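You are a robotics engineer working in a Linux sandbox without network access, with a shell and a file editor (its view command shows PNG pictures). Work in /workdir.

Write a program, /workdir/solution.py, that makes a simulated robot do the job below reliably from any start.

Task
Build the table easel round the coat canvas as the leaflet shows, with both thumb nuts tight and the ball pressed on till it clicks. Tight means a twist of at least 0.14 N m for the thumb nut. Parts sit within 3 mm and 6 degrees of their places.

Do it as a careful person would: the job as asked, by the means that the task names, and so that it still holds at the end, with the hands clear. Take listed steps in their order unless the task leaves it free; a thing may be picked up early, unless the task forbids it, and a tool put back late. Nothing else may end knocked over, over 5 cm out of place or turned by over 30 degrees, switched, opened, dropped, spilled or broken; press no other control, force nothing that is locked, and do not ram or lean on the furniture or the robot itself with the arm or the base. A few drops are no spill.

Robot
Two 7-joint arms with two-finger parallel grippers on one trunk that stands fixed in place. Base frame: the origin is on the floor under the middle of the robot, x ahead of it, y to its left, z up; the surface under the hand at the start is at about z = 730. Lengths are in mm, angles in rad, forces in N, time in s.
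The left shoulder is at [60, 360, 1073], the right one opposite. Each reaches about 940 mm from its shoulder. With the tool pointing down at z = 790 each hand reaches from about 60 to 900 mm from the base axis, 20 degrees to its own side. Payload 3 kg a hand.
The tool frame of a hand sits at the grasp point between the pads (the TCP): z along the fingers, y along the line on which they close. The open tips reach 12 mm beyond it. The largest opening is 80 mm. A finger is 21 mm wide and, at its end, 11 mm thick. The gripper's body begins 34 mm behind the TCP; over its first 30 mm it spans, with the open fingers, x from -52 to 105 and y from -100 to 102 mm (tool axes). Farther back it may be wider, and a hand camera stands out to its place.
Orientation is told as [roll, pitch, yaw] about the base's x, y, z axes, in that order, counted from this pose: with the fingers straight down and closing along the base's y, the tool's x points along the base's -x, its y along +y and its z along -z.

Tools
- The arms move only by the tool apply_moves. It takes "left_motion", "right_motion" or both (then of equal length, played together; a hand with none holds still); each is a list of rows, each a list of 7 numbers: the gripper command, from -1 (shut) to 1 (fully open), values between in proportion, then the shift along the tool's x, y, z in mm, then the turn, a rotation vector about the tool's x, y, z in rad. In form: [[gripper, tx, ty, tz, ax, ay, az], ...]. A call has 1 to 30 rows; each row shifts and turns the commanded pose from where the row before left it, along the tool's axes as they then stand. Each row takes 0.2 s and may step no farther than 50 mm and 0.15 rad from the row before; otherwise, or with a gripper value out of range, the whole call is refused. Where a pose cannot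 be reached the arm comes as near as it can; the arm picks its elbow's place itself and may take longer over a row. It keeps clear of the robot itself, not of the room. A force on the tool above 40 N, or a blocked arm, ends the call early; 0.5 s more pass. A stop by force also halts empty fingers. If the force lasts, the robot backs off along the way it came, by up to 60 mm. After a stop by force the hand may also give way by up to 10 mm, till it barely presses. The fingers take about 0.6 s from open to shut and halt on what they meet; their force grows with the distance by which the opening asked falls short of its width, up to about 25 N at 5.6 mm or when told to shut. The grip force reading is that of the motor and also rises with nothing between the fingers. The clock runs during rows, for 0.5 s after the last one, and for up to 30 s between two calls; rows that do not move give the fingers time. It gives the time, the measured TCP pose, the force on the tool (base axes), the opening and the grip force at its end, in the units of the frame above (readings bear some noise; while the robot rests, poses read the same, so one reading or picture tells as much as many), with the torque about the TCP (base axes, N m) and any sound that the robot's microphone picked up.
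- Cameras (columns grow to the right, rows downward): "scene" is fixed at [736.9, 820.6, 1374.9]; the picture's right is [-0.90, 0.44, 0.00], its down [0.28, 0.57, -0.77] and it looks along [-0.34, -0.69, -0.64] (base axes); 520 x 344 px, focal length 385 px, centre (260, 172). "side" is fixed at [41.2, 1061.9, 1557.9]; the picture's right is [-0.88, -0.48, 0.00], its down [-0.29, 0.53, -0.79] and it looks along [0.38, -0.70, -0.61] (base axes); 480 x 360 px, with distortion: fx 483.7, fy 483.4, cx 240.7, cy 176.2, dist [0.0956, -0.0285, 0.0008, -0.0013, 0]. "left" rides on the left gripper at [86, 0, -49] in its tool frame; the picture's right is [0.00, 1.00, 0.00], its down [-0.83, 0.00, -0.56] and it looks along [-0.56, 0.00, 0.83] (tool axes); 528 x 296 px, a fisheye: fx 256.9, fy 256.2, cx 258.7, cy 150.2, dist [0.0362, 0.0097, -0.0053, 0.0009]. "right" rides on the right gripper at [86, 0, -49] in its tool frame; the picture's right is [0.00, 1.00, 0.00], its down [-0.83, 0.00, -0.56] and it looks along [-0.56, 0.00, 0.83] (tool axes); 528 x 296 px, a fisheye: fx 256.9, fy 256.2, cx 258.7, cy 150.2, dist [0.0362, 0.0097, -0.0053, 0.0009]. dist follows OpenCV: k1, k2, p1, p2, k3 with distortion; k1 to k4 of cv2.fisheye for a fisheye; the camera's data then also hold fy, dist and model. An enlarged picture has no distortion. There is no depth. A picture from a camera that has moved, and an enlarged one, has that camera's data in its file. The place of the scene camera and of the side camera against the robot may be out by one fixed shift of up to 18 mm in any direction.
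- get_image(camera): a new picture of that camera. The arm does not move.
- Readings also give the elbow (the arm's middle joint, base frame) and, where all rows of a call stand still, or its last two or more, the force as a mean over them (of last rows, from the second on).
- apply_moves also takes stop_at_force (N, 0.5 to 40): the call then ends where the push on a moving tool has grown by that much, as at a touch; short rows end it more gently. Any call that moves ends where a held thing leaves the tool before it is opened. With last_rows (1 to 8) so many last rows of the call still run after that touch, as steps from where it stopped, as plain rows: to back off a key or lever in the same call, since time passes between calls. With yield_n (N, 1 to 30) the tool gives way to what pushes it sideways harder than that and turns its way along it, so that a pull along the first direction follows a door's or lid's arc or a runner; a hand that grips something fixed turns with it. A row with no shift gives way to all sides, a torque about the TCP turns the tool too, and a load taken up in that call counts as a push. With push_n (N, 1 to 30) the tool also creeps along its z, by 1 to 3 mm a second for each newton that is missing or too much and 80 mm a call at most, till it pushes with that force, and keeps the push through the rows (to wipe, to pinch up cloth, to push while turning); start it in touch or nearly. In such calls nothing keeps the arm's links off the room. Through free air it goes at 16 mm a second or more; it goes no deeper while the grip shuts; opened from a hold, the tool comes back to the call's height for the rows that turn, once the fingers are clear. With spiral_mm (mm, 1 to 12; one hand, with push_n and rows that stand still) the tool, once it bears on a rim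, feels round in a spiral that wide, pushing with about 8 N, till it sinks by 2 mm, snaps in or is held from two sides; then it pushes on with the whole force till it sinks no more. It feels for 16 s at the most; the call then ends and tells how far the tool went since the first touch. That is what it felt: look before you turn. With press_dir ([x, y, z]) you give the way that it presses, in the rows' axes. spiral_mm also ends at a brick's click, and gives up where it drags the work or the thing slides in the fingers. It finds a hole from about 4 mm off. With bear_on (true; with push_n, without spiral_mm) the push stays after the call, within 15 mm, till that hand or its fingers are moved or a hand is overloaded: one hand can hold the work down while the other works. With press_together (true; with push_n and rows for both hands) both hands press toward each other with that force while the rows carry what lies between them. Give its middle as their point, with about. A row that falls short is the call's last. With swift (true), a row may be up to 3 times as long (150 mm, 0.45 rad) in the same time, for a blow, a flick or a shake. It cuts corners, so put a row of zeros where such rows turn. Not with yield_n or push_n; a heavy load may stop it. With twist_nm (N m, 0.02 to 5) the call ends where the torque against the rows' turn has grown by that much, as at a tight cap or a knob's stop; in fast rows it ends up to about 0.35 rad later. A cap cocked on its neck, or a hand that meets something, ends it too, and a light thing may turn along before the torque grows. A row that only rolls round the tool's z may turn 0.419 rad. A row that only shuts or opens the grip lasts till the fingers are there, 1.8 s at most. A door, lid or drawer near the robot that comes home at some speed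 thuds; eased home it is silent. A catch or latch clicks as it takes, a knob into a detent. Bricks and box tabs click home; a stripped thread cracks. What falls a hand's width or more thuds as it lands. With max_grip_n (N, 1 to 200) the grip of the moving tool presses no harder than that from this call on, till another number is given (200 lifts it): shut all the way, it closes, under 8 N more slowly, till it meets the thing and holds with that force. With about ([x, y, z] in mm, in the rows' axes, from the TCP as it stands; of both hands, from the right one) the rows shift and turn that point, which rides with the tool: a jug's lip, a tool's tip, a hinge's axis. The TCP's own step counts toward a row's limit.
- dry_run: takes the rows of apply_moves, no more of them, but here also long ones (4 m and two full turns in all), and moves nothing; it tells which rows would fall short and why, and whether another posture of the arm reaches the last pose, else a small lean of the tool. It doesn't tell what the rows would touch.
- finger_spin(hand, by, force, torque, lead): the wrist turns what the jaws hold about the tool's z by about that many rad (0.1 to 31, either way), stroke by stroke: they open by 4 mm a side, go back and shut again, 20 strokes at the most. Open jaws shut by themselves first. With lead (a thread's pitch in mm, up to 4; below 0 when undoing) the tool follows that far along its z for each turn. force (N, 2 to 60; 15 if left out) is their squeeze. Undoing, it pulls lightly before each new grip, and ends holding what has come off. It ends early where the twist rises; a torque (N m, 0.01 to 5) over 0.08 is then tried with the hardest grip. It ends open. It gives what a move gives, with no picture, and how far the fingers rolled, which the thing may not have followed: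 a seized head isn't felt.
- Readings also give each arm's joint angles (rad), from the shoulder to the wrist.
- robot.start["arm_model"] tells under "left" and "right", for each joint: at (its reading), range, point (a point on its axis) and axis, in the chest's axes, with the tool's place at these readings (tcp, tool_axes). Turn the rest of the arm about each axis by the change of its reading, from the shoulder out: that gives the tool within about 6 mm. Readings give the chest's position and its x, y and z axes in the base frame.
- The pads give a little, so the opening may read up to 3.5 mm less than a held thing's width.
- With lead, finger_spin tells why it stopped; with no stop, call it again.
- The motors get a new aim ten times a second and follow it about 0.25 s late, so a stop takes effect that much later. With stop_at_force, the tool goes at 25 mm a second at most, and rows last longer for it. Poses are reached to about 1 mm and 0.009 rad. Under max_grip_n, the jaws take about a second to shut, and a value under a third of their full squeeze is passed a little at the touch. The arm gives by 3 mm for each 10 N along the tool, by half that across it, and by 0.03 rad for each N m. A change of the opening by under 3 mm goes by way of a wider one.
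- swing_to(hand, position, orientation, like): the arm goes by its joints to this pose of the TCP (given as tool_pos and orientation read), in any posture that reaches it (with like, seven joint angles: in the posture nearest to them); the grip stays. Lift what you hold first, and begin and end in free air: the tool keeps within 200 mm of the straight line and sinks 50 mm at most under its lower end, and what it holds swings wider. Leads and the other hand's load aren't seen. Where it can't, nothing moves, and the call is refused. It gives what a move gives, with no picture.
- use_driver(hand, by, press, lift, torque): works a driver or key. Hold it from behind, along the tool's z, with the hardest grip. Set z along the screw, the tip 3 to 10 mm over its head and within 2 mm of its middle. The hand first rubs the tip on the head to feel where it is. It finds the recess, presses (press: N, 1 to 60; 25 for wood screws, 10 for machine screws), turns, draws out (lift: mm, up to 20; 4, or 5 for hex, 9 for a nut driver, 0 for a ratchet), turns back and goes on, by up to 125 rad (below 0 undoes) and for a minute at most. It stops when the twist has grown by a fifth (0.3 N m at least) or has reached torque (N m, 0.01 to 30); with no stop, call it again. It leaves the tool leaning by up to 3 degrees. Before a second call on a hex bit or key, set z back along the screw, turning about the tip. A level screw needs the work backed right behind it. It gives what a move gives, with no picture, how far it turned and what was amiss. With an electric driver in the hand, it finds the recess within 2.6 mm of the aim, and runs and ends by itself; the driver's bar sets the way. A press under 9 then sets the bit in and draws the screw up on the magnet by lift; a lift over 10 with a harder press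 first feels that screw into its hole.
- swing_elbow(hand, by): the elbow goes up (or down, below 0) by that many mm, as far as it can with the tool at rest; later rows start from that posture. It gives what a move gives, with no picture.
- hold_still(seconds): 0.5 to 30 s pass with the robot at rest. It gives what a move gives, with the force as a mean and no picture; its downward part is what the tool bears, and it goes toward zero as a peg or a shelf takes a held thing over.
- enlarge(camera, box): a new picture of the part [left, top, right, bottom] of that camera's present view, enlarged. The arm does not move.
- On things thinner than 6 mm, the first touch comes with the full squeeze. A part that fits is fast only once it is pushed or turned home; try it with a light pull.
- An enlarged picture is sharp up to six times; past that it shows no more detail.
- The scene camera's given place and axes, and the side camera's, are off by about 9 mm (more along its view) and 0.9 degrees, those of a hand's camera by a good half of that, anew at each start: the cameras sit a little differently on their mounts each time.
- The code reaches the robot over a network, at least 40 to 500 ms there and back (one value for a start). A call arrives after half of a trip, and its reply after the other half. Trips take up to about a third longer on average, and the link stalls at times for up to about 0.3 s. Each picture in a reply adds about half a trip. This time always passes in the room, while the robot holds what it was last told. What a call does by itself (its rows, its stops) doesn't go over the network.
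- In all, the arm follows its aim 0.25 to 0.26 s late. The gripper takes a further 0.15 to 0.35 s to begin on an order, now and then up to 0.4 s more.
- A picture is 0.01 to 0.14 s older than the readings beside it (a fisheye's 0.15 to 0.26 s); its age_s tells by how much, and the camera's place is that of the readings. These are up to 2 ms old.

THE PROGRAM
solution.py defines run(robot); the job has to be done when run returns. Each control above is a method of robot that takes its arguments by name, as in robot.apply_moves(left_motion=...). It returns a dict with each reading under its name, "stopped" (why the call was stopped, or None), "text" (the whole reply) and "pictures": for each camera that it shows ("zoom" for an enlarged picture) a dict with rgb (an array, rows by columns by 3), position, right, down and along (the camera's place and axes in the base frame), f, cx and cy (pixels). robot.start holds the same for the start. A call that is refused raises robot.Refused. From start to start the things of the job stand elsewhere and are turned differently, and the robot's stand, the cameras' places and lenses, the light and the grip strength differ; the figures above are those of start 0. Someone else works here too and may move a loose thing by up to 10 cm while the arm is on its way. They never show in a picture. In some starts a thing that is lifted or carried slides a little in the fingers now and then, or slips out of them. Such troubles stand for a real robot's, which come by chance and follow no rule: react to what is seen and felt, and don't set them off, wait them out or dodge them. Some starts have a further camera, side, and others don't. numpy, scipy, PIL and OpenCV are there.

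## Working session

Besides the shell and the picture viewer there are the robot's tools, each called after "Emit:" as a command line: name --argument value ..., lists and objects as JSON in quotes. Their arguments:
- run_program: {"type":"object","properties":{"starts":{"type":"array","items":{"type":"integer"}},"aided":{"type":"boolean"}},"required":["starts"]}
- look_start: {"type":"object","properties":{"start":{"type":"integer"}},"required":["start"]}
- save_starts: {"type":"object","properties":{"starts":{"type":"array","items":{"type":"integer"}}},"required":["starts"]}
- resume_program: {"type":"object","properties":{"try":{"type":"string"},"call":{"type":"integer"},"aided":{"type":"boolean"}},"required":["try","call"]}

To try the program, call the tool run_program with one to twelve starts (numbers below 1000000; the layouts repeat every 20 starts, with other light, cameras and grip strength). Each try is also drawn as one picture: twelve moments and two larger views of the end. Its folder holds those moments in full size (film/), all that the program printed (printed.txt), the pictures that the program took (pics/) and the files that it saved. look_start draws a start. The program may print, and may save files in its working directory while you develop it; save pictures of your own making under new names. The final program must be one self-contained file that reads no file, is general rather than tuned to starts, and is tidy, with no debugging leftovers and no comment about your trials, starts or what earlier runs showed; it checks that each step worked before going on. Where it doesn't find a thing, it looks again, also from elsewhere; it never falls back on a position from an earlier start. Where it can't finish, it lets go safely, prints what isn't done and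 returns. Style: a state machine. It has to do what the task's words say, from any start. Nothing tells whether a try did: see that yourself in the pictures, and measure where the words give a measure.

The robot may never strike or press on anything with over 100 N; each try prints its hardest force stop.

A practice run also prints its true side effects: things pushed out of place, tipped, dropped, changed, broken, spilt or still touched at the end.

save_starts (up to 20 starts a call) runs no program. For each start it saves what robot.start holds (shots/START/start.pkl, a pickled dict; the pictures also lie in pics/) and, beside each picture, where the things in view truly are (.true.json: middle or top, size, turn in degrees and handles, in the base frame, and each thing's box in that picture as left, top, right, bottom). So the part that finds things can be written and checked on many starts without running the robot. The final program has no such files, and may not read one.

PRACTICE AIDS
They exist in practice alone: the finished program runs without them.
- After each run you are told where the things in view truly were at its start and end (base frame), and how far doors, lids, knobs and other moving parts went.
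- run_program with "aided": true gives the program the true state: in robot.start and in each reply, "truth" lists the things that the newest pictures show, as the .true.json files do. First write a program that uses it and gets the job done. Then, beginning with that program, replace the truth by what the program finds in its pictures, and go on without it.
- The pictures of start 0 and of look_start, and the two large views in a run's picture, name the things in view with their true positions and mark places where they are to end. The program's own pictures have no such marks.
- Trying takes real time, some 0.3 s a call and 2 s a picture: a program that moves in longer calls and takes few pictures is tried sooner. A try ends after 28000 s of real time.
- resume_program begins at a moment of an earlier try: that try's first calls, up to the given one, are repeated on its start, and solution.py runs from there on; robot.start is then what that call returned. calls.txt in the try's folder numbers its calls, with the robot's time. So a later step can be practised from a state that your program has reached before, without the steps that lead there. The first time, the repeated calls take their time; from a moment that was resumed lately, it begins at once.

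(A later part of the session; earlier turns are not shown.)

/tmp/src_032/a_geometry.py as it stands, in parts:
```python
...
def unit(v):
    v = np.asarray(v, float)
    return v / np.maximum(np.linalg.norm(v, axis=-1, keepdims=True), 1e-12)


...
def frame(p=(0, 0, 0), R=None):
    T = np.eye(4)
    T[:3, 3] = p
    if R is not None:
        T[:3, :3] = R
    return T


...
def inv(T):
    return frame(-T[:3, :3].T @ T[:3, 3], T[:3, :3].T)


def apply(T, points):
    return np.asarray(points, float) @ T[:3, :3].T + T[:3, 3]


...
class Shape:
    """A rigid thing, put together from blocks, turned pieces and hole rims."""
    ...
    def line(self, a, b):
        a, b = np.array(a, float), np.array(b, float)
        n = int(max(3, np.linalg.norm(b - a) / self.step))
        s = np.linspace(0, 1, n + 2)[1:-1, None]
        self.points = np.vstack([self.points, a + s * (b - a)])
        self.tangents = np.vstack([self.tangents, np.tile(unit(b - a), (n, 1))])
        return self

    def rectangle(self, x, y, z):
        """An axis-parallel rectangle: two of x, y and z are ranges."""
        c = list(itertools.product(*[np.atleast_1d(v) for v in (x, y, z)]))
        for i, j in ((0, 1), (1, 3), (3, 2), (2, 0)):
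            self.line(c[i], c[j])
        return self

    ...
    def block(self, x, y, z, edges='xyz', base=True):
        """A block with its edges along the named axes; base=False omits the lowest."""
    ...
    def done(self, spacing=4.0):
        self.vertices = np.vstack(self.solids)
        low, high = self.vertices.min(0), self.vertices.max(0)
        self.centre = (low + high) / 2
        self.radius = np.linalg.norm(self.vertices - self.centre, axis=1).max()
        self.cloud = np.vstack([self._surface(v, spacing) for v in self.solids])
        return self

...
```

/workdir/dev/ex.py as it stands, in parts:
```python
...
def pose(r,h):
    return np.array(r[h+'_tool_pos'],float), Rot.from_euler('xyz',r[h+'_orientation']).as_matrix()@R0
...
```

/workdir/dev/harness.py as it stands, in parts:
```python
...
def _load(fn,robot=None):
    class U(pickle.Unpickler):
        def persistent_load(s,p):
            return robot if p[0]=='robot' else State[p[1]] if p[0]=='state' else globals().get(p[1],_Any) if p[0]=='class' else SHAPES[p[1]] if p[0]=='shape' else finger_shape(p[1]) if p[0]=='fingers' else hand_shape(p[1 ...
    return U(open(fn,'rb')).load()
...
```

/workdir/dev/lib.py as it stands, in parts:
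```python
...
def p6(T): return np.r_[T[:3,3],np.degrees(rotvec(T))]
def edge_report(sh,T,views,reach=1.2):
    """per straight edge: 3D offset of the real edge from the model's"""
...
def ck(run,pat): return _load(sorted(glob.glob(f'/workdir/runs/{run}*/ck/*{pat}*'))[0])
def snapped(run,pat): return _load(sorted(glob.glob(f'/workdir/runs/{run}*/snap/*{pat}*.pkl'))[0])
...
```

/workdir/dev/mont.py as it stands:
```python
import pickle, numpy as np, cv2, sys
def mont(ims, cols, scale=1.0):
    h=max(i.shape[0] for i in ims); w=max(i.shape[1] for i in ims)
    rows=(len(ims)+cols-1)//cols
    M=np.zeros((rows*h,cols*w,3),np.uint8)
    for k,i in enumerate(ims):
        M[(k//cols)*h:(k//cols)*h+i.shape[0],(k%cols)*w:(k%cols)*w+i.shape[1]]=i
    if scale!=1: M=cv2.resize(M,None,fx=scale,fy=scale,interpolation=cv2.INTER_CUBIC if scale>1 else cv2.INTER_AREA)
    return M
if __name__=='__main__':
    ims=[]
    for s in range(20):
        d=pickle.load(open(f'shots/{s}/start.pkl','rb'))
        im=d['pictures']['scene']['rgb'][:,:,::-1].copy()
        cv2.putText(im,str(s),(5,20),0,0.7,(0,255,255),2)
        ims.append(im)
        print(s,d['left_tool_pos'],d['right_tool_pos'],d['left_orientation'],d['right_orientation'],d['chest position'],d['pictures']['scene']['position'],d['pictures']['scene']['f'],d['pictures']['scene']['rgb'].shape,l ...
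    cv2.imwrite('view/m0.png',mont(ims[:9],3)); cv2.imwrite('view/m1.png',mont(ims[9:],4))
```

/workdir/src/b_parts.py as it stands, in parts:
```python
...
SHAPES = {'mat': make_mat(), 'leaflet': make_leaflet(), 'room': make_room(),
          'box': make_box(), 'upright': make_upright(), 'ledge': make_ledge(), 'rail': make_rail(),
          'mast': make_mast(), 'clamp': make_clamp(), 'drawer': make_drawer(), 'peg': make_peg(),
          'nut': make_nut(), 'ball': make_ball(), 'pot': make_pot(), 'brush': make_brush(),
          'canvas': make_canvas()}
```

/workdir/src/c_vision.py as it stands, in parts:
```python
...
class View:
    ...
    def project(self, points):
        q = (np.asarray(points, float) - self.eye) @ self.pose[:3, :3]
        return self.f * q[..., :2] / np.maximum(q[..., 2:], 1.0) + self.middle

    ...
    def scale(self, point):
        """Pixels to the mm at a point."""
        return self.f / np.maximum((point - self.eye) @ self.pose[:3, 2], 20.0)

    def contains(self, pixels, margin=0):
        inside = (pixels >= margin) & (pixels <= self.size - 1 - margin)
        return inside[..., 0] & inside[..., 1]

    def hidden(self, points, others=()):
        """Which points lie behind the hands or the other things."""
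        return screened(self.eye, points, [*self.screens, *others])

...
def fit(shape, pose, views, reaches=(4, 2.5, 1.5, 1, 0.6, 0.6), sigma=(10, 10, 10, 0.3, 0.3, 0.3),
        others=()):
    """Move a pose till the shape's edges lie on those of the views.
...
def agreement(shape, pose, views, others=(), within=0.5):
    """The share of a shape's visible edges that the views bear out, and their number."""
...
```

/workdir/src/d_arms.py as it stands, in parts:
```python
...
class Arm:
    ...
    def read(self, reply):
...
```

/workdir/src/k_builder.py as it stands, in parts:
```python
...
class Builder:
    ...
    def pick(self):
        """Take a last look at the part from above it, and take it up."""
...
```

View /workdir/view/a.png

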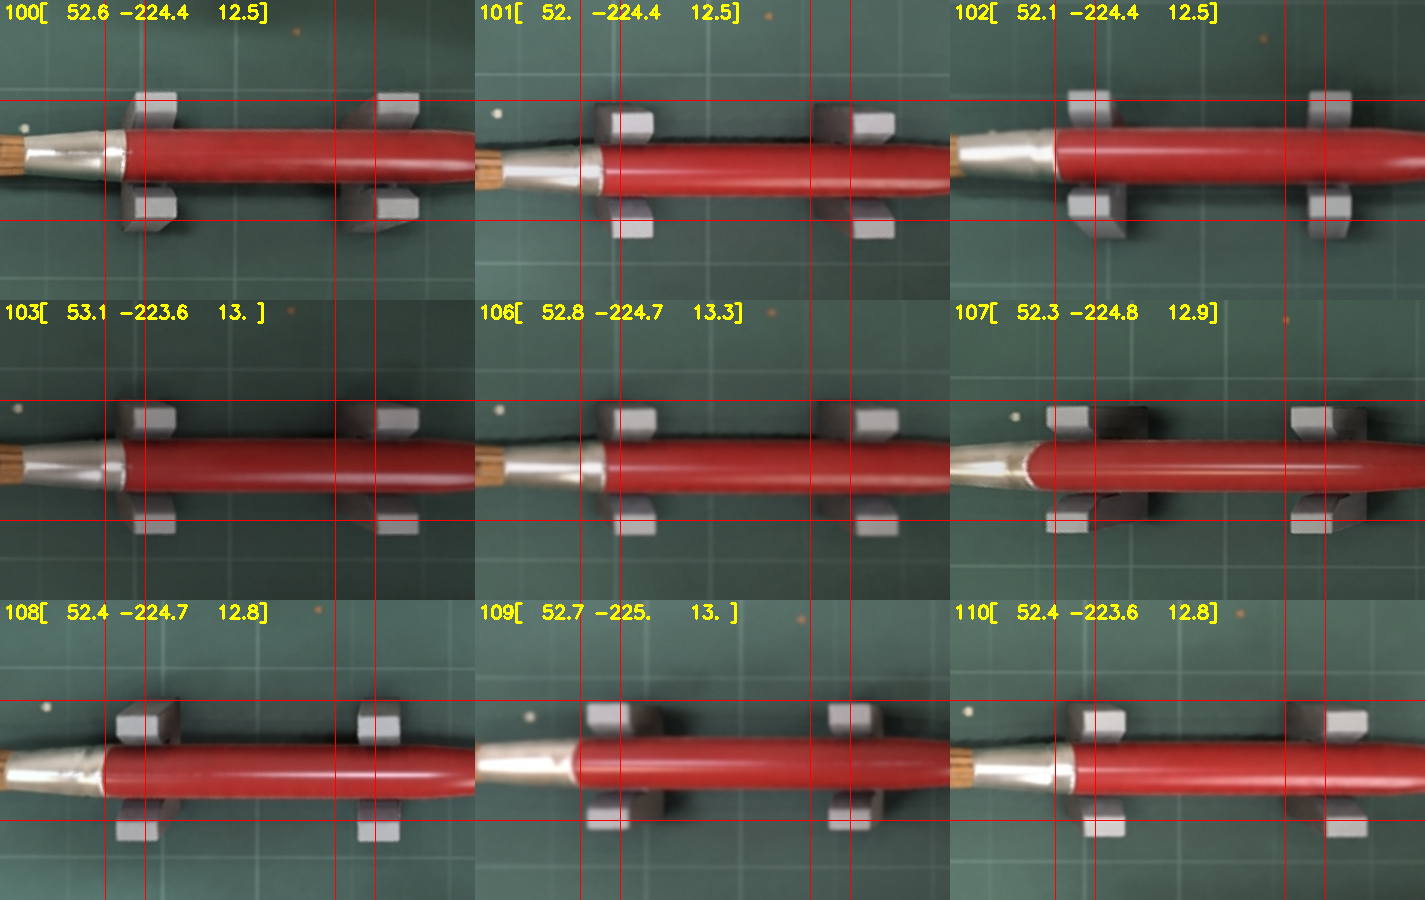

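```bash
cd /workdir; cat > /tmp/t5.py <<'E'
exec(open('/workdir/dev/lib.py').read())
def wire(v,sh,T,im,k,col=(0,0,255)):
    for vs in sh.solids:
        if len(vs)!=8: continue
        W=apply(T,vs); px=((v.project(W)+.5)*k-.5)
        if ((W-v.eye)@v.pose[:3,2]<20).any(): continue
        for i in range(8):
            for j in range(i):
                if (np.abs(vs[i]-vs[j])>1e-6).sum()==1: cv2.line(im,tuple(np.round(px[i]).astype(int)),tuple(np.round(px[j]).astype(int)),col,1,cv2.LINE_AA)
spots={'big':(-5,-271,10),'two':(119,-155,4),'u1':(-125,202,4),'u2':(-73,290,4),'m':(135,210,4),'m2':(135,270,4),'br':(53,-205,8),'pin':(-74,-299,4)}
best={k:[] for k in spots}
for run in ('040_start100','040_start101','040_start102','040_start103','040_start106','040_start107','040_start108','040_start109','040_start110'):
    mat=ck(run,'FORESEE').world.mat.pose
    for f in glob.glob(f'/workdir/runs/{run}/snap/*pick.pkl'):
        for v in _load(f)[0]:
            for k,p in spots.items():
                P=apply(mat,p)
                if v.contains(v.project(P),50) and (P-v.eye)@v.pose[:3,2]>30 and not v.hidden(P[None])[0] and unit(v.eye-P)[2]<.9: best[k].append((v.scale(P),v,mat))
ims=[]
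for k,p in spots.items():
    l=sorted(best[k],key=lambda e:-e[0]); print(k,len(l),[round(e[0],1) for e in l[:4]])
    for s,v,mat in l[:7:4]:
        kk=(3.5 if k in('big','two') else 7)/s; im=cv2.resize(v.rgb[:,:,::-1],None,fx=kk,fy=kk,interpolation=cv2.INTER_CUBIC); wire(v,SHAPES['mat'],mat,im,kk)
        c=(v.project(apply(mat,p))*kk).astype(int); h=170
        ims.append(np.pad(im,((h,h),(h,h),(0,0)))[c[1]:c[1]+2*h,c[0]:c[0]+2*h][::-1,::-1])
while len(ims)%4: ims.append(0*ims[0])
cv2.imwrite('/workdir/view/a.png',np.vstack([np.hstack(ims[i:i+4]) for i in range(0,len(ims),4)]))
E
OPENBLAS_NUM_THREADS=1 python3 /tmp/t5.py
```

```text
big 43 [np.float64(8.0), np.float64(7.2), np.float64(6.1), np.float64(5.2)]
two 35 [np.float64(2.5), np.float64(2.4), np.float64(2.4), np.float64(2.4)]
u1 45 [np.float64(3.2), np.float64(3.2), np.float64(3.0), np.float64(2.9)]
u2 51 [np.float64(4.9), np.float64(3.9), np.float64(3.4), np.float64(3.3)]
m 31 [np.float64(3.5), np.float64(3.4), np.float64(3.4), np.float64(3.4)]
m2 34 [np.float64(3.5), np.float64(3.3), np.float64(3.3), np.float64(3.3)]
br 52 [np.float64(3.4), np.float64(3.0), np.float64(3.0), np.float64(3.0)]
pin 15 [np.float64(6.6), np.float64(6.1), np.float64(4.8), np.float64(3.6)]
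```

View /workdir/view/a.png

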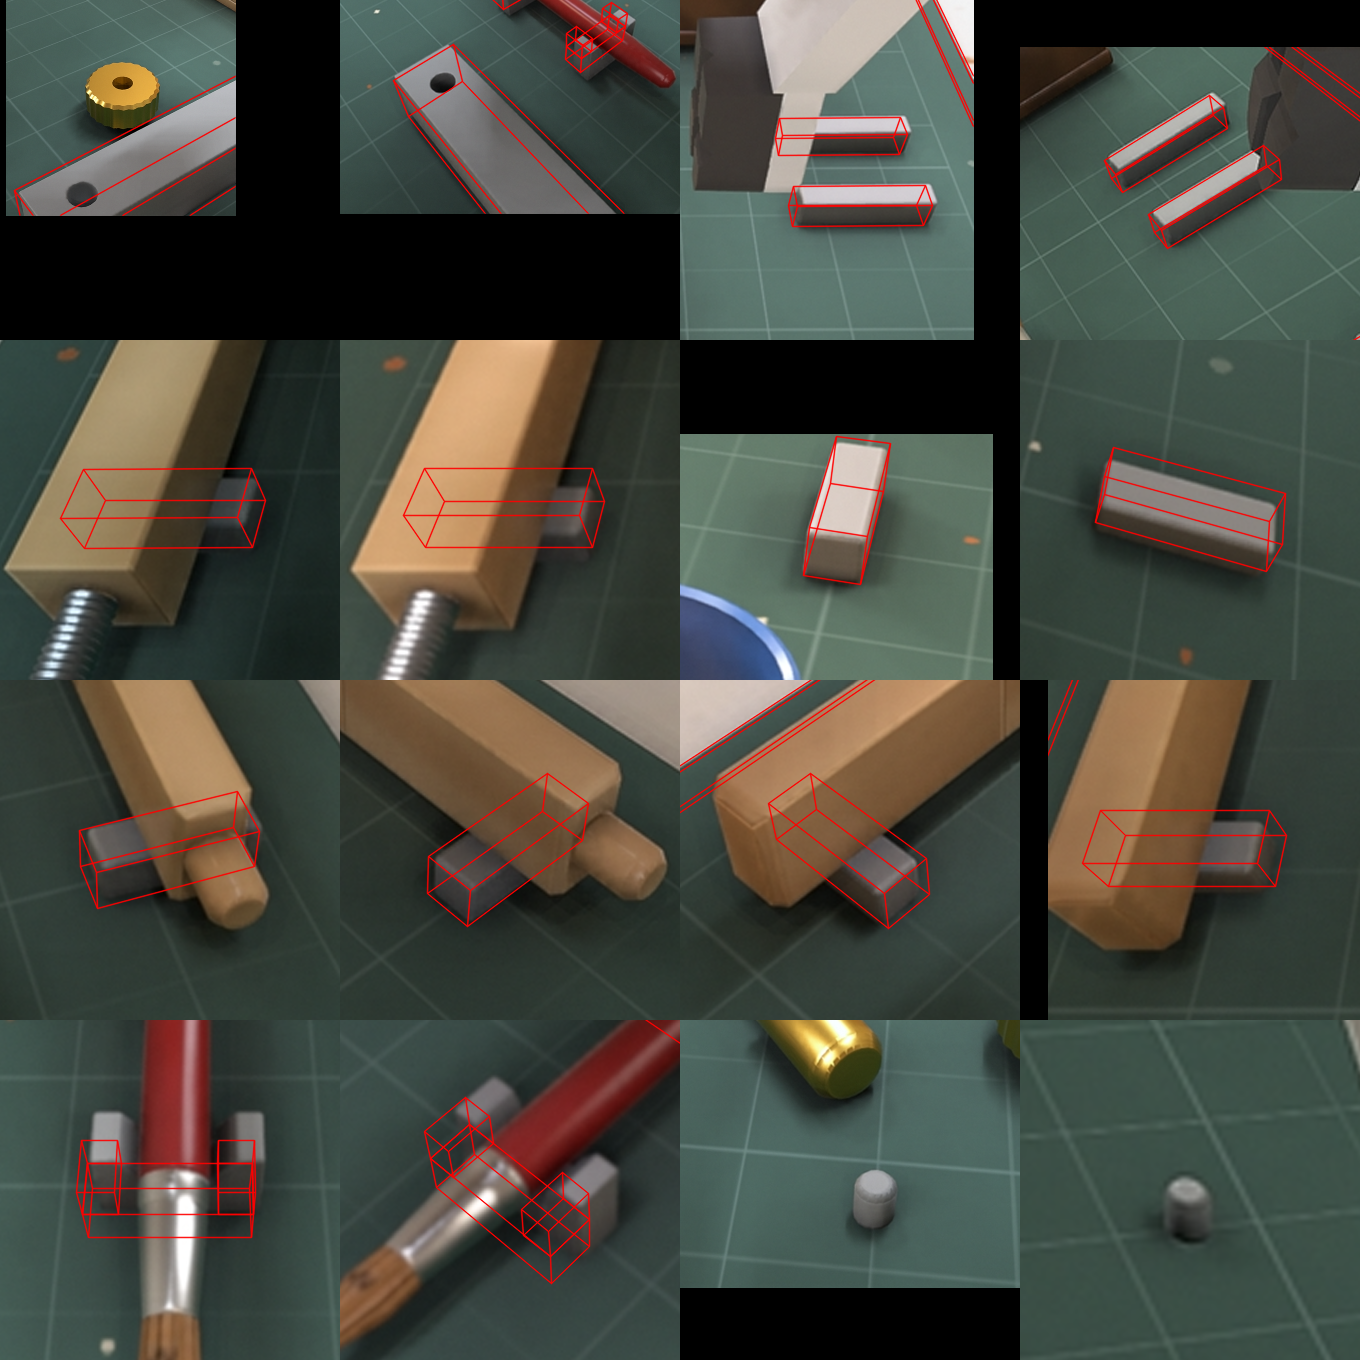

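```bash
cd /workdir; cat > /tmp/t6.py <<'E'
exec(open('/workdir/dev/lib.py').read())
def U(h=15,hx=12.5):
    s=Shape(1.0).block((-hx,hx),(-4,4),(0,8),edges='')
    for sd in(-1,1):
        s.block(sorted((sd*(hx-4.3),sd*hx)),(-4,4),(0,h),edges='').rectangle(sorted((sd*(hx-4.3),sd*hx)),(-4,4),h)
        for y in(-4,4): s.line((sd*hx,y,0),(sd*hx,y,h))
    return s.done()
sh=U()
for y0 in (-208,-255):
  for run in ('040_start100','040_start101','040_start102','040_start103','040_start106','040_start105'):
    b=ck(run,'brush_PICK' if run[-1]!='5' else '0252'); mat=b.world.mat.pose; views=snapped(run,f'{int(os.path.basename(sorted(glob.glob(f"/workdir/runs/{run}/ck/*brush_PICK*" if run[-1]!="5" else f"/workdir/runs/{run}/ck/0252*"))[0])[:4])//10:03d}*pick')[0] if 0 else b.views
    oth=[(b.part.shape,b.part.pose)]
    T=fit(sh,mat@frame((52.5,y0,0)),views,(3,2,1.5,1,.7,.7),(4,4,4,1e-4,1e-4,1e-4),oth)
    print(run,y0,p6(inv(mat)@T)[:3],np.round(agreement(sh,T,views,oth,.7),2),end=' '); edge_report(sh,T,views) if run[-1] in '0' else print()
E
OPENBLAS_NUM_THREADS=1 python3 /tmp/t6.py | cut -c1-900
```

```text
040_start100 -208 [  52.65 -209.54    0.27] [  0.82 183.  ] (* -4+0.1 15+0.3) (* 4+0.0 15+0.3) (-12.5+0.0 * 15+0.2) (-12.5+0.2 -4+0.1 *) (-12.5+0.0 4-0.1 *) (-8.2-0.4 * 15+0.3) (12.5-1.0 * 15+0.2) (12.5-0.6 -4+0.6 *) (12.5-0.4 4-0.7 *) (8.2-0.6 * 15+0.2)
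040_start101 -208 [  51.38 -209.54    0.32] [  0.83 182.  ] 
040_start102 -208 [  52.17 -209.65    0.07] [  0.78 187.  ] 
040_start103 -208 [  52.52 -209.08    0.69] [  0.85 180.  ] 
040_start106 -208 [  52.1  -209.9     0.85] [  0.78 181.  ] 
040_start105 -208 [  51.41 -209.38   -0.04] [  0.8 188. ] 
040_start100 -255 [  52.43 -255.72    0.2 ] [  0.8 184. ] (* -4+0.1 15+0.3) (* 4+0.1 15+0.3) (-12.5+0.1 * 15+0.3) (-12.5+0.3 -4-0.1 *) (-12.5+0.1 4-0.1 *) (-8.2-0.3 * 15+0.3) (12.5-0.9 * 15+0.2) (12.5-0.5 -4+0.5 *) (12.5-0.7 4-0.5 *) (8.2-0.5 * 15+0.2)
040_start101 -255 [  51.44 -255.61    0.34] [  0.84 183.  ] 
040_start102 -255 [  52.   -255.64    0.01] [  0.82 191.  ] 
040_start103 -255 [  52.7  -255.14    0.86] [  0.82 180.  ] 
040_start106 -255 [  52.15 -255.89    0.95] [  0.79 183.  ] 
040_start105 -255 [  51.54 -255.63   -0.03] [  0.8 187. ] 
```

```bash
cd /workdir; cat src/d_arms.py | sed -n 1,305p
```

```text
# ---------------------------------------------------------------------------
# The arms: their reach, their outline, and their commands
# ---------------------------------------------------------------------------

SIDES = ('left', 'right')
TOOL_DOWN = np.diag([-1.0, 1.0, -1.0])
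MOUNT = frame((86.2, 0, -48.6), tool_frame((0, 0, 0), (-0.5636, 0, 0.8260), (-0.8260, 0, -0.5636))[:3, :3])
LENS = (257.0, np.array([258.7, 150.2]), np.array([528, 296]))    # focal length, centre, size
FINGER_TIP, FINGER_HALF = 12.0, 10.5


class Trouble(Exception):
    """A step did not work out."""


class Refusal(Trouble):
    """The robot would not carry out a command."""


@functools.lru_cache(maxsize=None)
def hand_boxes(opening):
    """The hand as boxes in tool axes: middles and half sizes. The first eight are the fingers."""
    spans = [((-FINGER_HALF, FINGER_HALF), sorted((side * opening / 2, side * (opening / 2 + thickness))), z)
             for side in (-1, 1)
             for thickness, z in ((12.5, (5, FINGER_TIP)), (16.5, (-4, 5)), (20.5, (-14, -4)), (26, (-36, -14)))]
    spans += [((-32, 30.5), (-101, 102), (-112, -34)), ((-44, 44), (-92, 92), (-152, -110)),     # body and wrist
              ((-52, -30), (-27, 27), (-83, -45)), ((-47, -30), (-55, 55), (-83, -43)),
              ((-41, -30), (-90, 90), (-83, -41))]
    spans += [(x, (-half, half), z) for x, half, z in (                                           # the camera
        ((30, 40), 6, (-100, -70)), ((30, 45), 11, (-112, -81)), ((40, 62), 6, (-93, -76)), ((62, 80), 11, (-88, -68)),
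        ((84, 97), 14, (-84, -50)), ((73, 103), 14, (-82, -59)), ((74, 109), 14, (-76, -67)))]
    spans = np.array(spans, float)
    return spans.mean(2), (spans[..., 1] - spans[..., 0]) / 2


def box_corners(middles, halves):
    signs = np.array(list(itertools.product((-1, 1), repeat=3)))
    return middles[:, None] + signs * halves[:, None]


def box_distance(points, middles, halves):
    """Each point's distance from the nearest of the boxes; below 0 inside."""
    points, middles, halves = (np.asarray(a.T, np.float32, 'C') for a in (points, middles, halves))
    out = np.abs(points[:, None] - middles[..., None]) - halves[..., None]
    return (np.sqrt((np.maximum(out, 0) ** 2).sum(0)) + np.minimum(out.max(0), 0)).min(0)


@functools.lru_cache(maxsize=None)
def hand_shape(opening):
    shape = Shape()
    for corners in box_corners(*hand_boxes(opening)):
        shape.solid(corners)
    return shape.done(spacing=7.0)


@functools.lru_cache(maxsize=None)
def finger_shape(opening):
    """The fingers, a little enlarged, as they screen the hand's own camera."""
    shape = Shape()
    middles, halves = hand_boxes(opening)
    for corners in box_corners(middles[:8], halves[:8] + (0, 1, 0)):
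        shape.solid(corners)
    return shape.done(spacing=30.0)


class Chain:
    """One arm's joints, for many postures at a time."""

    def __init__(self, model, chest):
        self.at = np.array(model['at'])
        self.low, self.high = np.array(model['range']).T
        self.middle = (self.low + self.high) / 2
        self.points = apply(chest, model['point'])
        self.axes = unit(model['axis']) @ chest[:3, :3].T
        self.tool = chest @ frame(model['tcp'], np.array(model['tool_axes']).T)
        self.skews = np.array([np.cross(np.eye(3), a) for a in self.axes])

    def forward(self, q):
        """Tool poses, and the points and axes of the joints."""
        q = np.atleast_2d(q) - self.at
        R, t = np.tile(np.eye(3), (len(q), 1, 1)), np.zeros((len(q), 3))
        points, axes = [], []
        for angle, point, axis, K in zip(q.T, self.points, self.axes, self.skews):
            points.append(R @ point + t)
            axes.append(R @ axis)
            R = R @ (np.eye(3) + np.sin(angle)[:, None, None] * K
                     + (1 - np.cos(angle))[:, None, None] * (K @ K))
            t = points[-1] - R @ point
        T = np.tile(np.eye(4), (len(q), 1, 1))
        T[:, :3, :3], T[:, :3, 3] = R @ self.tool[:3, :3], R @ self.tool[:3, 3] + t
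        return T, np.stack(points, 1), np.stack(axes, 1)

    def _guess(self, targets):
        """An elbow-up posture that faces each target, with the hand rolled to suit."""
        q = np.tile([0, 0.1, 0, 1.9, 0, 1.1, -0.8], (len(targets), 1))
        out = targets[:, :3, 3] - 200 * targets[:, :3, 2] - self.points[0]
        q[:, 0] = np.arctan2(out[:, 1], out[:, 0]) * np.sign(self.axes[0, 2])
        T, _, axes = self.forward(q)
        D = T[:, :3, :3].transpose(0, 2, 1) @ targets[:, :3, :3]
        roll = np.arctan2(D[:, 1, 0] - D[:, 0, 1], D[:, 0, 0] + D[:, 1, 1])
        q[:, 6] += roll * np.sign((axes[:, 6] * T[:, :3, 2]).sum(1))
        q[:, 6] -= 2 * np.pi * np.round((q[:, 6] - self.middle[6]) / (2 * np.pi))
        return q

    def solve(self, targets, start=None):
        """Joint angles for the poses, and how much strain each means (inf: out of reach)."""
        targets = np.reshape(targets, (-1, 4, 4))
        q = self._guess(targets) if start is None else np.array(np.broadcast_to(start, (len(targets), 7)))
        half, size, busy = self.high - self.middle - 0.03, np.ones(len(q)), np.arange(len(q))
        for i in range(40):
            now = np.clip(q[busy], self.middle - half, self.middle + half)
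            T, points, axes = self.forward(now)
            error = np.hstack([(targets[busy, :3, 3] - T[:, :3, 3]) / 300, Rotation.from_matrix(
                targets[busy, :3, :3] @ T[:, :3, :3].transpose(0, 2, 1)).as_rotvec()])
            q[busy], size[busy] = now, np.linalg.norm(error, axis=1)
            outward = (now - self.middle) / half
            J = np.concatenate([np.cross(axes, T[:, None, :3, 3] - points) / 300, axes], 2)
            pull = -(0.15 * now * [0, 0, 1, 0, 0.15, 0, 0] + 0.3 * outward ** 15) * (i < 28)
            wanted = error / np.maximum(1, size[busy] / 0.4)[:, None] - np.einsum('nji,nj->ni', J, pull)
            free = J * (1.02 - outward ** 24)[..., None]            # a joint near its end is spared
            damped = free.transpose(0, 2, 1) @ J + 0.002 * np.eye(6)
            going = (i < 39) & ((i < 16) | (size[busy] > 5e-4))
            q[busy[going]] += (pull + (free @ np.linalg.solve(damped, wanted[..., None]))[..., 0])[going]
            busy = busy[going]
            if not len(busy):
                break
        room = np.minimum(q - self.low, self.high - q)
        strain = ((np.maximum(0, 1 - room / 0.35) ** 2).sum(1) * 3 + 0.25 * q[:, 2] ** 2 + 0.08 * q[:, 4] ** 2
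                  + 6 * np.maximum(0, 0.95 - q[:, 3]) ** 2 + 40 * np.maximum(0, 0.75 - q[:, 3]) ** 2
                  + 2 * np.maximum(0, 0.35 - q[:, 5]) ** 2)
        return q, np.where(size < 2e-3, strain, np.inf)

    def pieces(self, q):
        """The arm up to the hand as rods: their ends and radii."""
        T, points, _ = self.forward(q)
        shoulder, bend, elbow, wrist, last = points[0, [1, 2, 3, 4, 6]]
        back = T[0, :3, 2]
        return [(shoulder, bend, 75), (elbow, wrist, 62), (wrist, last - 112 * back, 52),
                (last - 112 * back, last - 45 * back, 47)]

    def links(self, q):
        """Balls that cover those rods: middles and radii."""
        pieces = list(zip(self.pieces(q), (5, 10, 4, 4)))
        return (np.vstack([np.linspace(a, b, n) for (a, b, _), n in pieces]),
                np.concatenate([np.full(n, r) for (_, _, r), n in pieces]))


class Arm:
    """One arm with its gripper and camera."""

    def __init__(self, rig, side):
        self.rig, self.side = rig, side
        self.outward = Y if side == 'left' else -Y
        self.chain = Chain(rig.start['arm_model'][side],
                           frame(rig.start['chest position'], np.array(rig.start['chest axes']).T))
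        self.camera = Camera()
        self.held, self.grasp = None, None    # the part in the fingers, and the tool's pose in its axes
        self.width = 0.0                      # of the part, where it is held
        self.snags = []                       # tool poses that have led to trouble in the present step
        self.read(rig.start)
        self.aim = self.pose                  # the commanded pose
        self.grip = 1.0

    def read(self, reply):
        R = Rotation.from_euler('xyz', reply[self.side + '_orientation']).as_matrix() @ TOOL_DOWN
        self.pose = frame(reply[self.side + '_tool_pos'], R)
        self.q = np.array(reply[self.side + '_joint angles'])
        self.force, self.moment = np.array(reply[self.side + '_ft_force']), np.array(reply[self.side + '_moment'])
        self.opening = reply[self.side + '_opening']
        if self.held:
            self.held.pose = self.pose @ inv(self.grasp)

    def rows(self, poses, pace):
        rows, last = [], self.aim
        for pose in poses:
            distance, angle = gap(last, pose)
            n, first = int(np.ceil(max(distance / pace, angle / min(0.008 * pace, 0.14), 1e-6))), last
            for i in range(n):
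                following = between(first, pose, (i + 1) / n)
                step, last = inv(last) @ following, following
                rows.append([self.grip, *map(float, step[:3, 3]), *map(float, rotvec(step))])
        return rows

    def send(self, rows, **options):
        """Play rows, and keep track of the commanded pose."""
        reply = self.rig.call('apply_moves', **{self.side + '_motion': rows}, **options)
        start, stopped = self.aim, reply['stopped']
        for row in rows:
            self.aim = self.aim @ frame(row[1:4], rot(row[4:]))
        if stopped and "row's line" in stopped:
            line, gone = (np.r_[T[:3, 3], 200 * rotvec(T)] for T in (inv(start) @ self.aim, inv(start) @ self.pose))
            self.aim = between(start, self.aim, gone @ line / (line @ line + 1e-9))
        elif stopped:
            self.aim = self.pose
        self.check_hold()
        return reply

    def follow(self, poses, pace, **options):
        """Play poses one after the other; gives why the arm stopped early, or None."""
        rows = self.rows(poses, pace)
        for i in range(0, len(rows), 30):
            stopped = self.send(rows[i:i + 30], **options)['stopped']
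            if stopped:
                return stopped
        return None

    def move(self, *poses, pace=8.0):
        """Go along straight lines through free air."""
        stopped = self.follow(poses, pace)
        distance, angle = gap(self.pose, self.aim)
        if stopped or distance > 8 or angle > 0.05:
            self.aim = self.pose
            raise (Trouble if stopped else Refusal)(f'the {self.side} arm did not get there: {stopped or "it fell short"}')

    def feel(self, pose, force, pace=5.0):
        """Go slowly and straight to a pose; tells whether a push of that force ended it first."""
        return bool(self.follow([pose], pace, stop_at_force=force))

    def trim(self):
        """Take some of the miss of a free move for a lasting one, which the next moves make up for."""
        self.aim = between(self.aim, self.pose, 0.35)

    def swing(self, pose, posture):
        """Go through free air by the joints, so that the elbow ends where it is meant to."""
        angles = Rotation.from_matrix(pose[:3, :3] @ TOOL_DOWN).as_euler('xyz')
        reply = self.rig.call('swing_to', hand=self.side, position=pose[:3, 3].tolist(),
                              orientation=angles.tolist(), like=posture.tolist())
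        self.aim = pose
        if reply['stopped'] or gap(self.pose, pose)[0] > 6:
            self.aim = self.pose
            self.check_hold()
            raise Trouble(f'the {self.side} arm was stopped: {reply["stopped"]}')
        self.check_hold()

    def ease(self, pose):
        """Make a very small move by the joints, which ends truer than one by rows."""
        try:
            self.swing(pose, self.q)
        except Refusal:
            self.move(pose, pace=2)

    def check_hold(self):
        if self.held and self.opening < max(self.width - 7, 1):
            kind, self.held = self.held.kind, None
            raise Trouble(f'the {kind} slipped out of the fingers')

    def set_opening(self, width, **options):
        self.grip = float(np.clip(width / 40 - 1, -1, 1))
        self.send([[self.grip, 0, 0, 0, 0, 0, 0]], **options)

    def outline(self):
        """The hand and the arm, as they screen the other hand's camera."""
        rods, ball = Shape(), unit([v for v in itertools.product((-1, 0, 1), repeat=3) if any(v)])
        for a, b, radius in self.chain.pieces(self.q):
            rods.solid(np.vstack([a + radius * ball, b + radius * ball]))
        return [(hand_shape(round(self.opening)), self.pose), (rods.done(300.0), np.eye(4))]

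    def picture(self, point, size):
        """An enlarged picture of about size mm round a point."""
        self.rig.come_to_rest()
        focal, centre, frame_size = LENS
        q = apply(inv(self.pose @ MOUNT @ self.camera.offset), point)
        off = max(np.hypot(q[0], q[1]), 1e-6)
        angle = np.arctan2(off, q[2])
        middle = centre + focal * angle * (1 + 0.036 * angle ** 2) * q[:2] / off
        half = float(np.clip(focal * np.arctan(size / 2 / np.linalg.norm(q)), 30, 147))
        middle = np.clip(middle, half, frame_size - half)
        box = [int(v) for v in (*(middle - half), *(middle + half))]
        picture = self.rig.robot.enlarge(camera=self.side, box=box)['pictures']['zoom']
        view = View(picture, self.camera)
        self.pose = view.given @ inv(MOUNT)
        if self.held:
            self.held.pose = self.pose @ inv(self.grasp)
        view.screens = [(finger_shape(round(self.opening)), self.pose), *self.rig.other(self).outline()]
        return view


class Rig:
    """Both arms, kept up to date with each reply of the robot."""

    def __init__(self, robot):
        self.robot, self.start = robot, robot.start
        self.arms = [Arm(self, side) for side in SIDES]
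        self.resting = True
        self.clicked = False                  # a click has been heard since this was last cleared

    def other(self, arm):
        return self.arms[arm is self.arms[0]]

    def call(self, tool, **arguments):
        try:
            reply = getattr(self.robot, tool)(**arguments)
        except self.robot.Refused as refusal:
            raise Refusal(f'{tool} was refused: {refusal}') from None
        for arm in self.arms:
            arm.read(reply)
        self.resting = tool == 'hold_still'
        self.clicked |= any(line.startswith('heard') and ('click' in line or 'snap' in line)
                            for line in reply['text'].splitlines())
        return reply

    def come_to_rest(self):
        """Pictures are older than their readings, so the arms must have stood for a moment."""
        if not self.resting:
            self.call('hold_still', seconds=0.6)
```

```bash
cd /workdir; for r in runs/03[4-9]* runs/040*; do grep -h TROUBLE $r/log.txt | sed -e 's/^\[[^]]*\] TROUBLE //' -e 's/[0-9][0-9]*/N/g' | cut -c1-70 | sort -u ; done | sort | uniq -c | sort -rn | head -40; cat src/e_world.py
```

```text
      4 the ledge has caught on the second upright
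      4 the fingers met something on their way
      3 the peg is no longer where it was
      3 the ledge is no longer where it was
      3 the canvas slipped out of the fingers
      3 no canvas is in sight
      2 the rail slipped out of the fingers
      2 the peg slipped out of the fingers
      2 the nut slipped out of the fingers
      2 the clamp binds on its way in
      2 the canvas did not go in
      2 the box is no longer where it was
      1 the right upright is not seen to lie squarely in the fingers
      1 the right peg cannot be gripped where it lies
      1 the right arm did not get there: stopped in row N (right hand): the he
      1 the right arm did not get there: stopped in row N (right hand): the ar
      1 the right arm did not get there: it fell short
      1 the pot binds on its way in
      1 the nut is no longer where it was
      1 the mast cannot be gripped where it lies
      1 the left arm did not get there: stopped in row N (left hand): the held
      1 the left arm did not get there: it fell short
      1 the fingers shut to N mm on a part that is N mm wide
      1 the drawer slipped out of the fingers
      1 the canvas is no longer where it was
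      1 the canvas binds on its way in
      1 the ball cannot be gripped where it lies
      1 swing_to was refused: it found no way there; nothing moved
      1 no drawer is in sight
# ---------------------------------------------------------------------------
# What stands where, and how an arm gets about between it
# ---------------------------------------------------------------------------

TABLE_HEIGHT = 730.0
FAR = 40.0                 # clearances are not told apart beyond this
ALOOF = 80.0               # the further room that an arm is left for fine work
HAND_BALLS = [(0, -60, -75), (0, 60, -75), (70, 0, -70), (0, 0, -25)]
POST = np.array([(-160.0, 0, z) for z in range(760, 1600, 40)])        # the robot's own, between the arms
POST_RADIUS, COLUMN_RADIUS = 55.0, 80.0                                # a column is what an arm stands on


class Thing:
    """Something in the room, with its best known pose."""

    def __init__(self, kind, pose):
        self.kind, self.pose = kind, pose
        self.built_in = kind in ('mat', 'room', 'leaflet', 'box')

    @property
    def shape(self):
        return SHAPES[self.kind]

    @property
    def centre(self):
        return apply(self.pose, self.shape.centre)


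class World:
    """The table with all that has been found on it."""

    def __init__(self, things=(), mat=None):
        self.things, self.mat = list(things), mat

    def without(self, *things):
        return World([thing for thing in self.things if thing not in things], self.mat)

    def floor(self, points):
        """The height of the mat or the table under the points."""
        points = np.asarray(points, float)
        if not self.mat:
            return np.full(points.shape[:-1], TABLE_HEIGHT + MAT_THICKNESS)
        off_mat = (np.abs(apply(inv(self.mat.pose), points)[..., :2]) > MAT_HALF).any(-1)
        return self.mat.pose[2, 3] - MAT_THICKNESS * off_mat

    def lift(self, shape, pose):
        """How high a thing is over the mat or the table."""
        points = apply(pose, shape.cloud)
        return (points[:, 2] - self.floor(points)).min()

    def stood(self, pose):
        """The nearest pose that is upright, with its origin on the mat or the table."""
        return shifted(level(pose), (self.floor(pose[:3, 3]) - pose[2, 3]) * Z)

    def on_table(self, points):
        local = apply(inv(self.mat.pose), points)[..., :2]
        return ((local > TABLE[0] + 2) & (local < TABLE[1] - 2)).all(-1)

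    def add(self, kind, pose):
        self.things.append(Thing(kind, pose))
        return self.things[-1]

    def loose(self):
        return [thing for thing in self.things if not thing.built_in]

    def solids(self, *but):
        return [(thing.shape, thing.pose) for thing in self.things if thing not in but]

    def standing(self):
        return [thing for thing in self.things if thing.kind not in ('mat', 'room')]

    def screens(self, *but):
        """The solids that hide or explain parts of a picture."""
        return [(thing.shape, thing.pose) for thing in self.standing() if thing not in but]


class Space:
    """What one arm has to keep clear of: the things, the robot's body and the other arm.

    The other arm's links are left a wide berth, as the robot demands, and so is its hand at any poses ahead of it:
    close by, its moves are less true.
    """

    def __init__(self, world, arm, but=(), ahead=(), alone=False, around=None):
        self.world, self.arm = world, arm
        other = arm.rig.other(arm)
        solids = world.solids(arm.held, *but)
        balls = [(POST, np.full(len(POST), POST_RADIUS))]
        if not alone:
            solids += [(hand_shape(round(other.opening)), pose) for pose in (other.pose, *ahead)]
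            postures = [other.q, *(other.chain.solve(np.array(ahead), other.q)[0] if ahead else ())]
            theirs = [*map(other.chain.links, postures), *[(apply(T, HAND_BALLS), np.full(4, 50.0)) for T in ahead]]
            balls += [(middles, radii + ALOOF) for middles, radii in theirs]
        self.balls, self.radii = map(np.concatenate, zip(*balls))
        columns = [each.chain.points[0] - drop * Z for each in arm.rig.arms for drop in range(0, 330, 40)]
        self.for_hand = np.vstack([self.balls, columns]), np.r_[self.radii, np.full(len(columns), COLUMN_RADIUS)]
        self.cloud = np.vstack([np.zeros((1, 3))] + [apply(T, shape.cloud) for shape, T in solids])
        self.tree = cKDTree(self.cloud, balanced_tree=False)
        if around:
            self.cloud = self.cloud[np.linalg.norm(self.cloud - around[0], axis=1) < around[1]]

    def height(self, poses, opening):
        """How far the hand's lowest point is over the table, for one pose or many."""
        corners = box_corners(*hand_boxes(round(opening))).reshape(-1, 3)
        corners = corners @ np.swapaxes(poses[..., :3, :3], -1, -2) + poses[..., None, :3, 3]
        return (corners[..., 2] - self.world.floor(corners)).min(-1)

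    def hand(self, pose, opening, far=FAR):
        """The hand's distance from all but the table."""
        boxes, back = hand_boxes(round(opening)), inv(pose)
        x, y, z = near = (back[:3, :3] @ self.cloud.T + back[:3, 3:]).astype(np.float32)
        slab = (np.abs(x) < 44 + far) & (np.abs(y) < 102 + far) | (np.abs(x - 29) < 81 + far) & (np.abs(y) < 18 + far)
        fingers = (np.abs(x) < FINGER_HALF + far) & (np.abs(y) < opening / 2 + 25 + far) & (z < FINGER_TIP + far)
        near = near[:, (z > -152 - far) & (slab & (z < far - 35) | fingers)]
        balls, radii = apply(back, self.for_hand[0]), self.for_hand[1]
        close = np.linalg.norm(balls + 70 * Z, axis=1) < radii + 140 + far
        distances = box_distance(np.vstack([balls[close], near.T]), *boxes)
        distances[:close.sum()] -= radii[close]
        return distances.min(initial=far)

    def load(self, shape, pose):
        """A carried part's distance from other things, and its height over the table."""
        points = apply(pose, shape.cloud[::1 + len(shape.cloud) // 250])
        distance = min(self.tree.query(points, distance_upper_bound=FAR)[0].min(), FAR)
        return distance, (points[:, 2] - self.world.floor(points)).min()

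    def links(self, q, arm):
        """An arm's distance from everything."""
        balls, radii = arm.chain.links(q)
        apart = np.linalg.norm(balls[:, None] - self.balls, axis=2) - radii[:, None] - self.radii
        return min((self.tree.query(balls, distance_upper_bound=120)[0] - radii).min(), apart.min(), FAR,
                   (balls[:, 2] - radii - self.world.floor(balls)).min())

    def room(self, pose, q):
        """Distance from things and height over the table, of the arm as it is loaded now."""
        arm = self.arm
        room = np.array([min(self.hand(pose, arm.opening), self.links(q, arm)), self.height(pose, arm.opening)])
        if arm.held:
            room = np.minimum(room, self.load(arm.held.shape, pose @ inv(arm.grasp)))
        return room


def joint_path(arm, postures):
    """Tool poses and postures, close together, along straight moves of the joints."""
    chain, steps = arm.chain, [postures[0]]
    for a, b in zip(postures, postures[1:]):
        probe = chain.forward(np.linspace(a, b, 9))[0]
        size = max(max(d / 38, angle / 0.125) for d, angle in map(gap, probe, probe[1:]))
        steps += list(np.linspace(a, b, int(8 * size) + 2)[1:])
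    return chain.forward(np.array(steps))[0], steps


def legs(arm, a, b):
    """Postures from a on to b, between which the tool's way is nearly straight."""
    points = arm.chain.forward(np.linspace(a, b, 9))[0][:, :3, 3]
    bulge = np.linalg.norm(points - np.linspace(points[0], points[-1], 9), axis=1).max()
    if bulge < 110 and points[:, 2].min() > points[[0, -1], 2].min() - 25 and np.abs(b - a).max() < 1.9:
        return [b]
    return legs(arm, a, (a + b) / 2) + legs(arm, (a + b) / 2, b)


def routes(arm, goal):
    """Lists of poses to go by on the way to goal, the plainest first."""
    start, shoulder = arm.pose, arm.chain.points[1]
    yield []

    def raised(pose, height, inward=0.0):
        offset = inward * unit((shoulder - pose[:3, 3]) * (1, 1, 0))
        return shifted(pose, offset + max(height - pose[2, 3], 0) * Z)

    low, high = sorted((start[2, 3], goal[2, 3]))
    heights = sorted({high, high + 50, *(h for h in (900, 980, 1060, 1130, 1200) if h > high + 80)})
    for height in heights:
        yield [raised(start, height), raised(goal, height)]
        for inward in (90, 200):
            yield [raised(start, height, inward), raised(goal, height, inward)]
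    for height, back in itertools.product(heights[1:], (60, 130)):
        out, into = start @ frame(-back * Z), goal @ frame(-back * Z)
        yield [out, raised(out, height, back), raised(into, height, back), into]
    rest = rest_pose(arm)
    for lift in (0, 60, 140):
        yield [shifted(start, lift * Z), rest, shifted(goal, lift * Z)]


def rest_pose(arm):
    return frame((340, 0, TABLE_HEIGHT + 420) + 450 * arm.outward, TOOL_DOWN)


def grow_way(arm, first, last, clear):
    """A clear way between two postures, from two trees of moves that grow toward each other; or None."""
    rng, chain = np.random.default_rng(len(arm.snags)), arm.chain
    ends = chain.forward(np.array([first, last]))[0]
    poses = [shifted(between(*ends, rng.uniform()), rng.normal((-50, 0, 130), 120))
             @ turn(rng.normal(0, (0.25, 0.25, 0.7))) for _ in range(250)]
    samples, strains = chain.solve(np.array(poses))
    trees = [[[first]], [[last]]]                      # each holds the ways from its root

    def reach(tree, target):
        way = min(tree, key=lambda way: np.linalg.norm((way[-1] - target) * (2, 2, 1.5, 1.5, 0.7, 0.7, 0.5)))
        poses, steps = joint_path(arm, [way[-1], target])
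        passed = list(itertools.takewhile(lambda step: clear(*step), zip(poses[1:], steps[1:])))
        if passed:
            tree.append([*way, passed[-1][1]])
        return tree[-1] if passed else way

    for i, sample in enumerate(samples[strains < 3]):
        one = reach(trees[i % 2], sample)
        other = reach(trees[1 - i % 2], one[-1])
        if np.allclose(one[-1], other[-1]):
            return (one + other[-2::-1])[::1 if i % 2 == 0 else -1]
    return None


def plan_travel(world, arm, goal, like=None, hard=False):
    """The postures to go by on a clear way to goal, or None. If hard, a winding way will do."""
    space = Space(world, arm)
    (last,), (strain,) = arm.chain.solve(goal, like)
    if np.isinf(strain):
        return None
    ends = [(pose, space.room(pose, q)) for pose, q in ((arm.pose, arm.q), (goal, last))]

    def clear(pose, q, wanted=(14, 45)):
        for end, room in ends:
            wanted = np.minimum(wanted, room - 2 + 0.2 * max(gap(end, pose)[0] - 20, 0))
        return (space.room(pose, q) >= wanted).all()

    def open_way(postures, wanted=(14, 45)):
        poses, steps = joint_path(arm, postures)
        return all(clear(poses[i], steps[i], wanted) for i in np.argsort(np.arange(len(poses)) % 4, kind='stable'))

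    def plain_ways():
        for route in routes(arm, goal):
            starts = [arm.q if 2 * i < len(route) else last for i in range(len(route))]
            postures, strains = arm.chain.solve(np.array(route), np.array(starts)) if route else ((), [0])
            if max(strains) < strain + 3:
                yield [arm.q, *postures, last]

    way = next((way for wanted in ((30, 65), (14, 45)) for way in plain_ways() if open_way(way, wanted)), None)
    if not way and hard:
        way = grow_way(arm, arm.q, last, clear)
        for i in reversed(range(1, len(way or ()) - 1)):
            if open_way([way[i - 1], way[i + 1]]):
                del way[i]
    return way and [q for a, b in zip(way, way[1:]) for q in legs(arm, a, b)]


def take_leg(arm, pose, posture, halvings=2):
    """Go by the joints to a posture; a leg that the robot refuses is taken in halves."""
    try:
        arm.swing(pose, posture)
    except Refusal:
        if halvings:
            middle = (arm.q + posture) / 2
            take_leg(arm, arm.chain.forward(middle)[0][0], middle, halvings - 1)
            take_leg(arm, pose, posture, halvings - 1)
        elif np.abs(posture - arm.q).max() < 0.5:
            arm.move(*joint_path(arm, [arm.q, posture])[0][1:-1], pose, pace=12)
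        else:
            raise


def travel(world, arm, goal, like=None, way=None):
    """Take the hand to a pose through free air, in a posture near to like if that is given."""
    distance, angle = gap(arm.pose, goal)
    if distance < 2 and angle < 0.015:
        return
    way = way or plan_travel(world, arm, goal, like, hard=True)
    if not way:
        raise Trouble(f'the {arm.side} arm finds no clear way')
    for posture in way[:-1]:
        if np.abs(posture - arm.q).max() > 0.05:
            take_leg(arm, arm.chain.forward(posture)[0][0], posture)
    take_leg(arm, goal, way[-1])


def try_travel(world, arm, goal, like=None):
    """Tells whether there was a plain way to a pose, and the robot took it."""
    way = plan_travel(world, arm, goal, like)
    try:
        if way:
            travel(world, arm, goal, way=way)
    except Refusal:
        return False
    return bool(way)


def park(world, arm):
    travel(world, arm, rest_pose(arm))


@functools.lru_cache(maxsize=None)
def view_stations(elevations):
    """Camera poses at unit distance that look at the origin."""
    stations = []
    for elevation, azimuth, roll in itertools.product(elevations, range(0, 360, 24), (-35, 0, 35)):
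        a, e = azimuth * DEG, elevation * DEG
        along = np.array([np.cos(a) * np.cos(e), np.sin(a) * np.cos(e), -np.sin(e)])
        aside = np.clip((elevation - 56) * 0.4, -5, 12) * DEG
        stations.append(tool_frame(-along, along, Z) @ turn(roll * DEG * Z) @ turn(-aside * X))
    return np.array(stations)


def go_and_see(world, arm, points, distance, dislike, but=(), ahead=(), elevations=(84, 68, 54, 41, 29)):
    """Take the hand's camera to where it sees the points well; tells whether it got there.

    dislike gives a cost for each direction from the points to the camera.
    """
    middle, stations = points.mean(0), view_stations(elevations)
    space, screens = Space(world, arm, ahead=ahead), [*world.solids(*but), *arm.rig.other(arm).outline()]
    good = []
    for stretch in (1.0, 1.4, 1.9, 2.5):
        if len(good) > 3 and 1.2 * (stretch - 1) > sorted(good, key=lambda entry: entry[0])[1][0] - 0.2:
            break
        cameras = stations.copy()
        cameras[:, :3, 3] = middle + distance * stretch * stations[:, :3, 3]
        poses = cameras @ inv(MOUNT @ arm.camera.offset)
        postures, strains = arm.chain.solve(poses)
        costs = strains + dislike(stations[:, :3, 3]) + 1.2 * (stretch - 1) + 0.12 * np.abs(postures - arm.q).max(1)
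        for i in np.argsort(costs):
            if np.isinf(costs[i]) or (len(good) > 5 and costs[i] > sorted(cost for cost, _ in good)[3]):
                break
            if (space.room(poses[i], postures[i]) > (28, 55)).all():
                good.append((costs[i] + 6 * screened(cameras[i, :3, 3], points, screens).mean(), poses[i]))
    return any(try_travel(world, arm, pose) for _, pose in sorted(good, key=lambda entry: entry[0])[:10])grep: runs/036_start44/log.txt: No such file or directory
grep: runs/036_start57/log.txt: No such file or directory
grep: runs/036_start59/log.txt: No such file or directory
```

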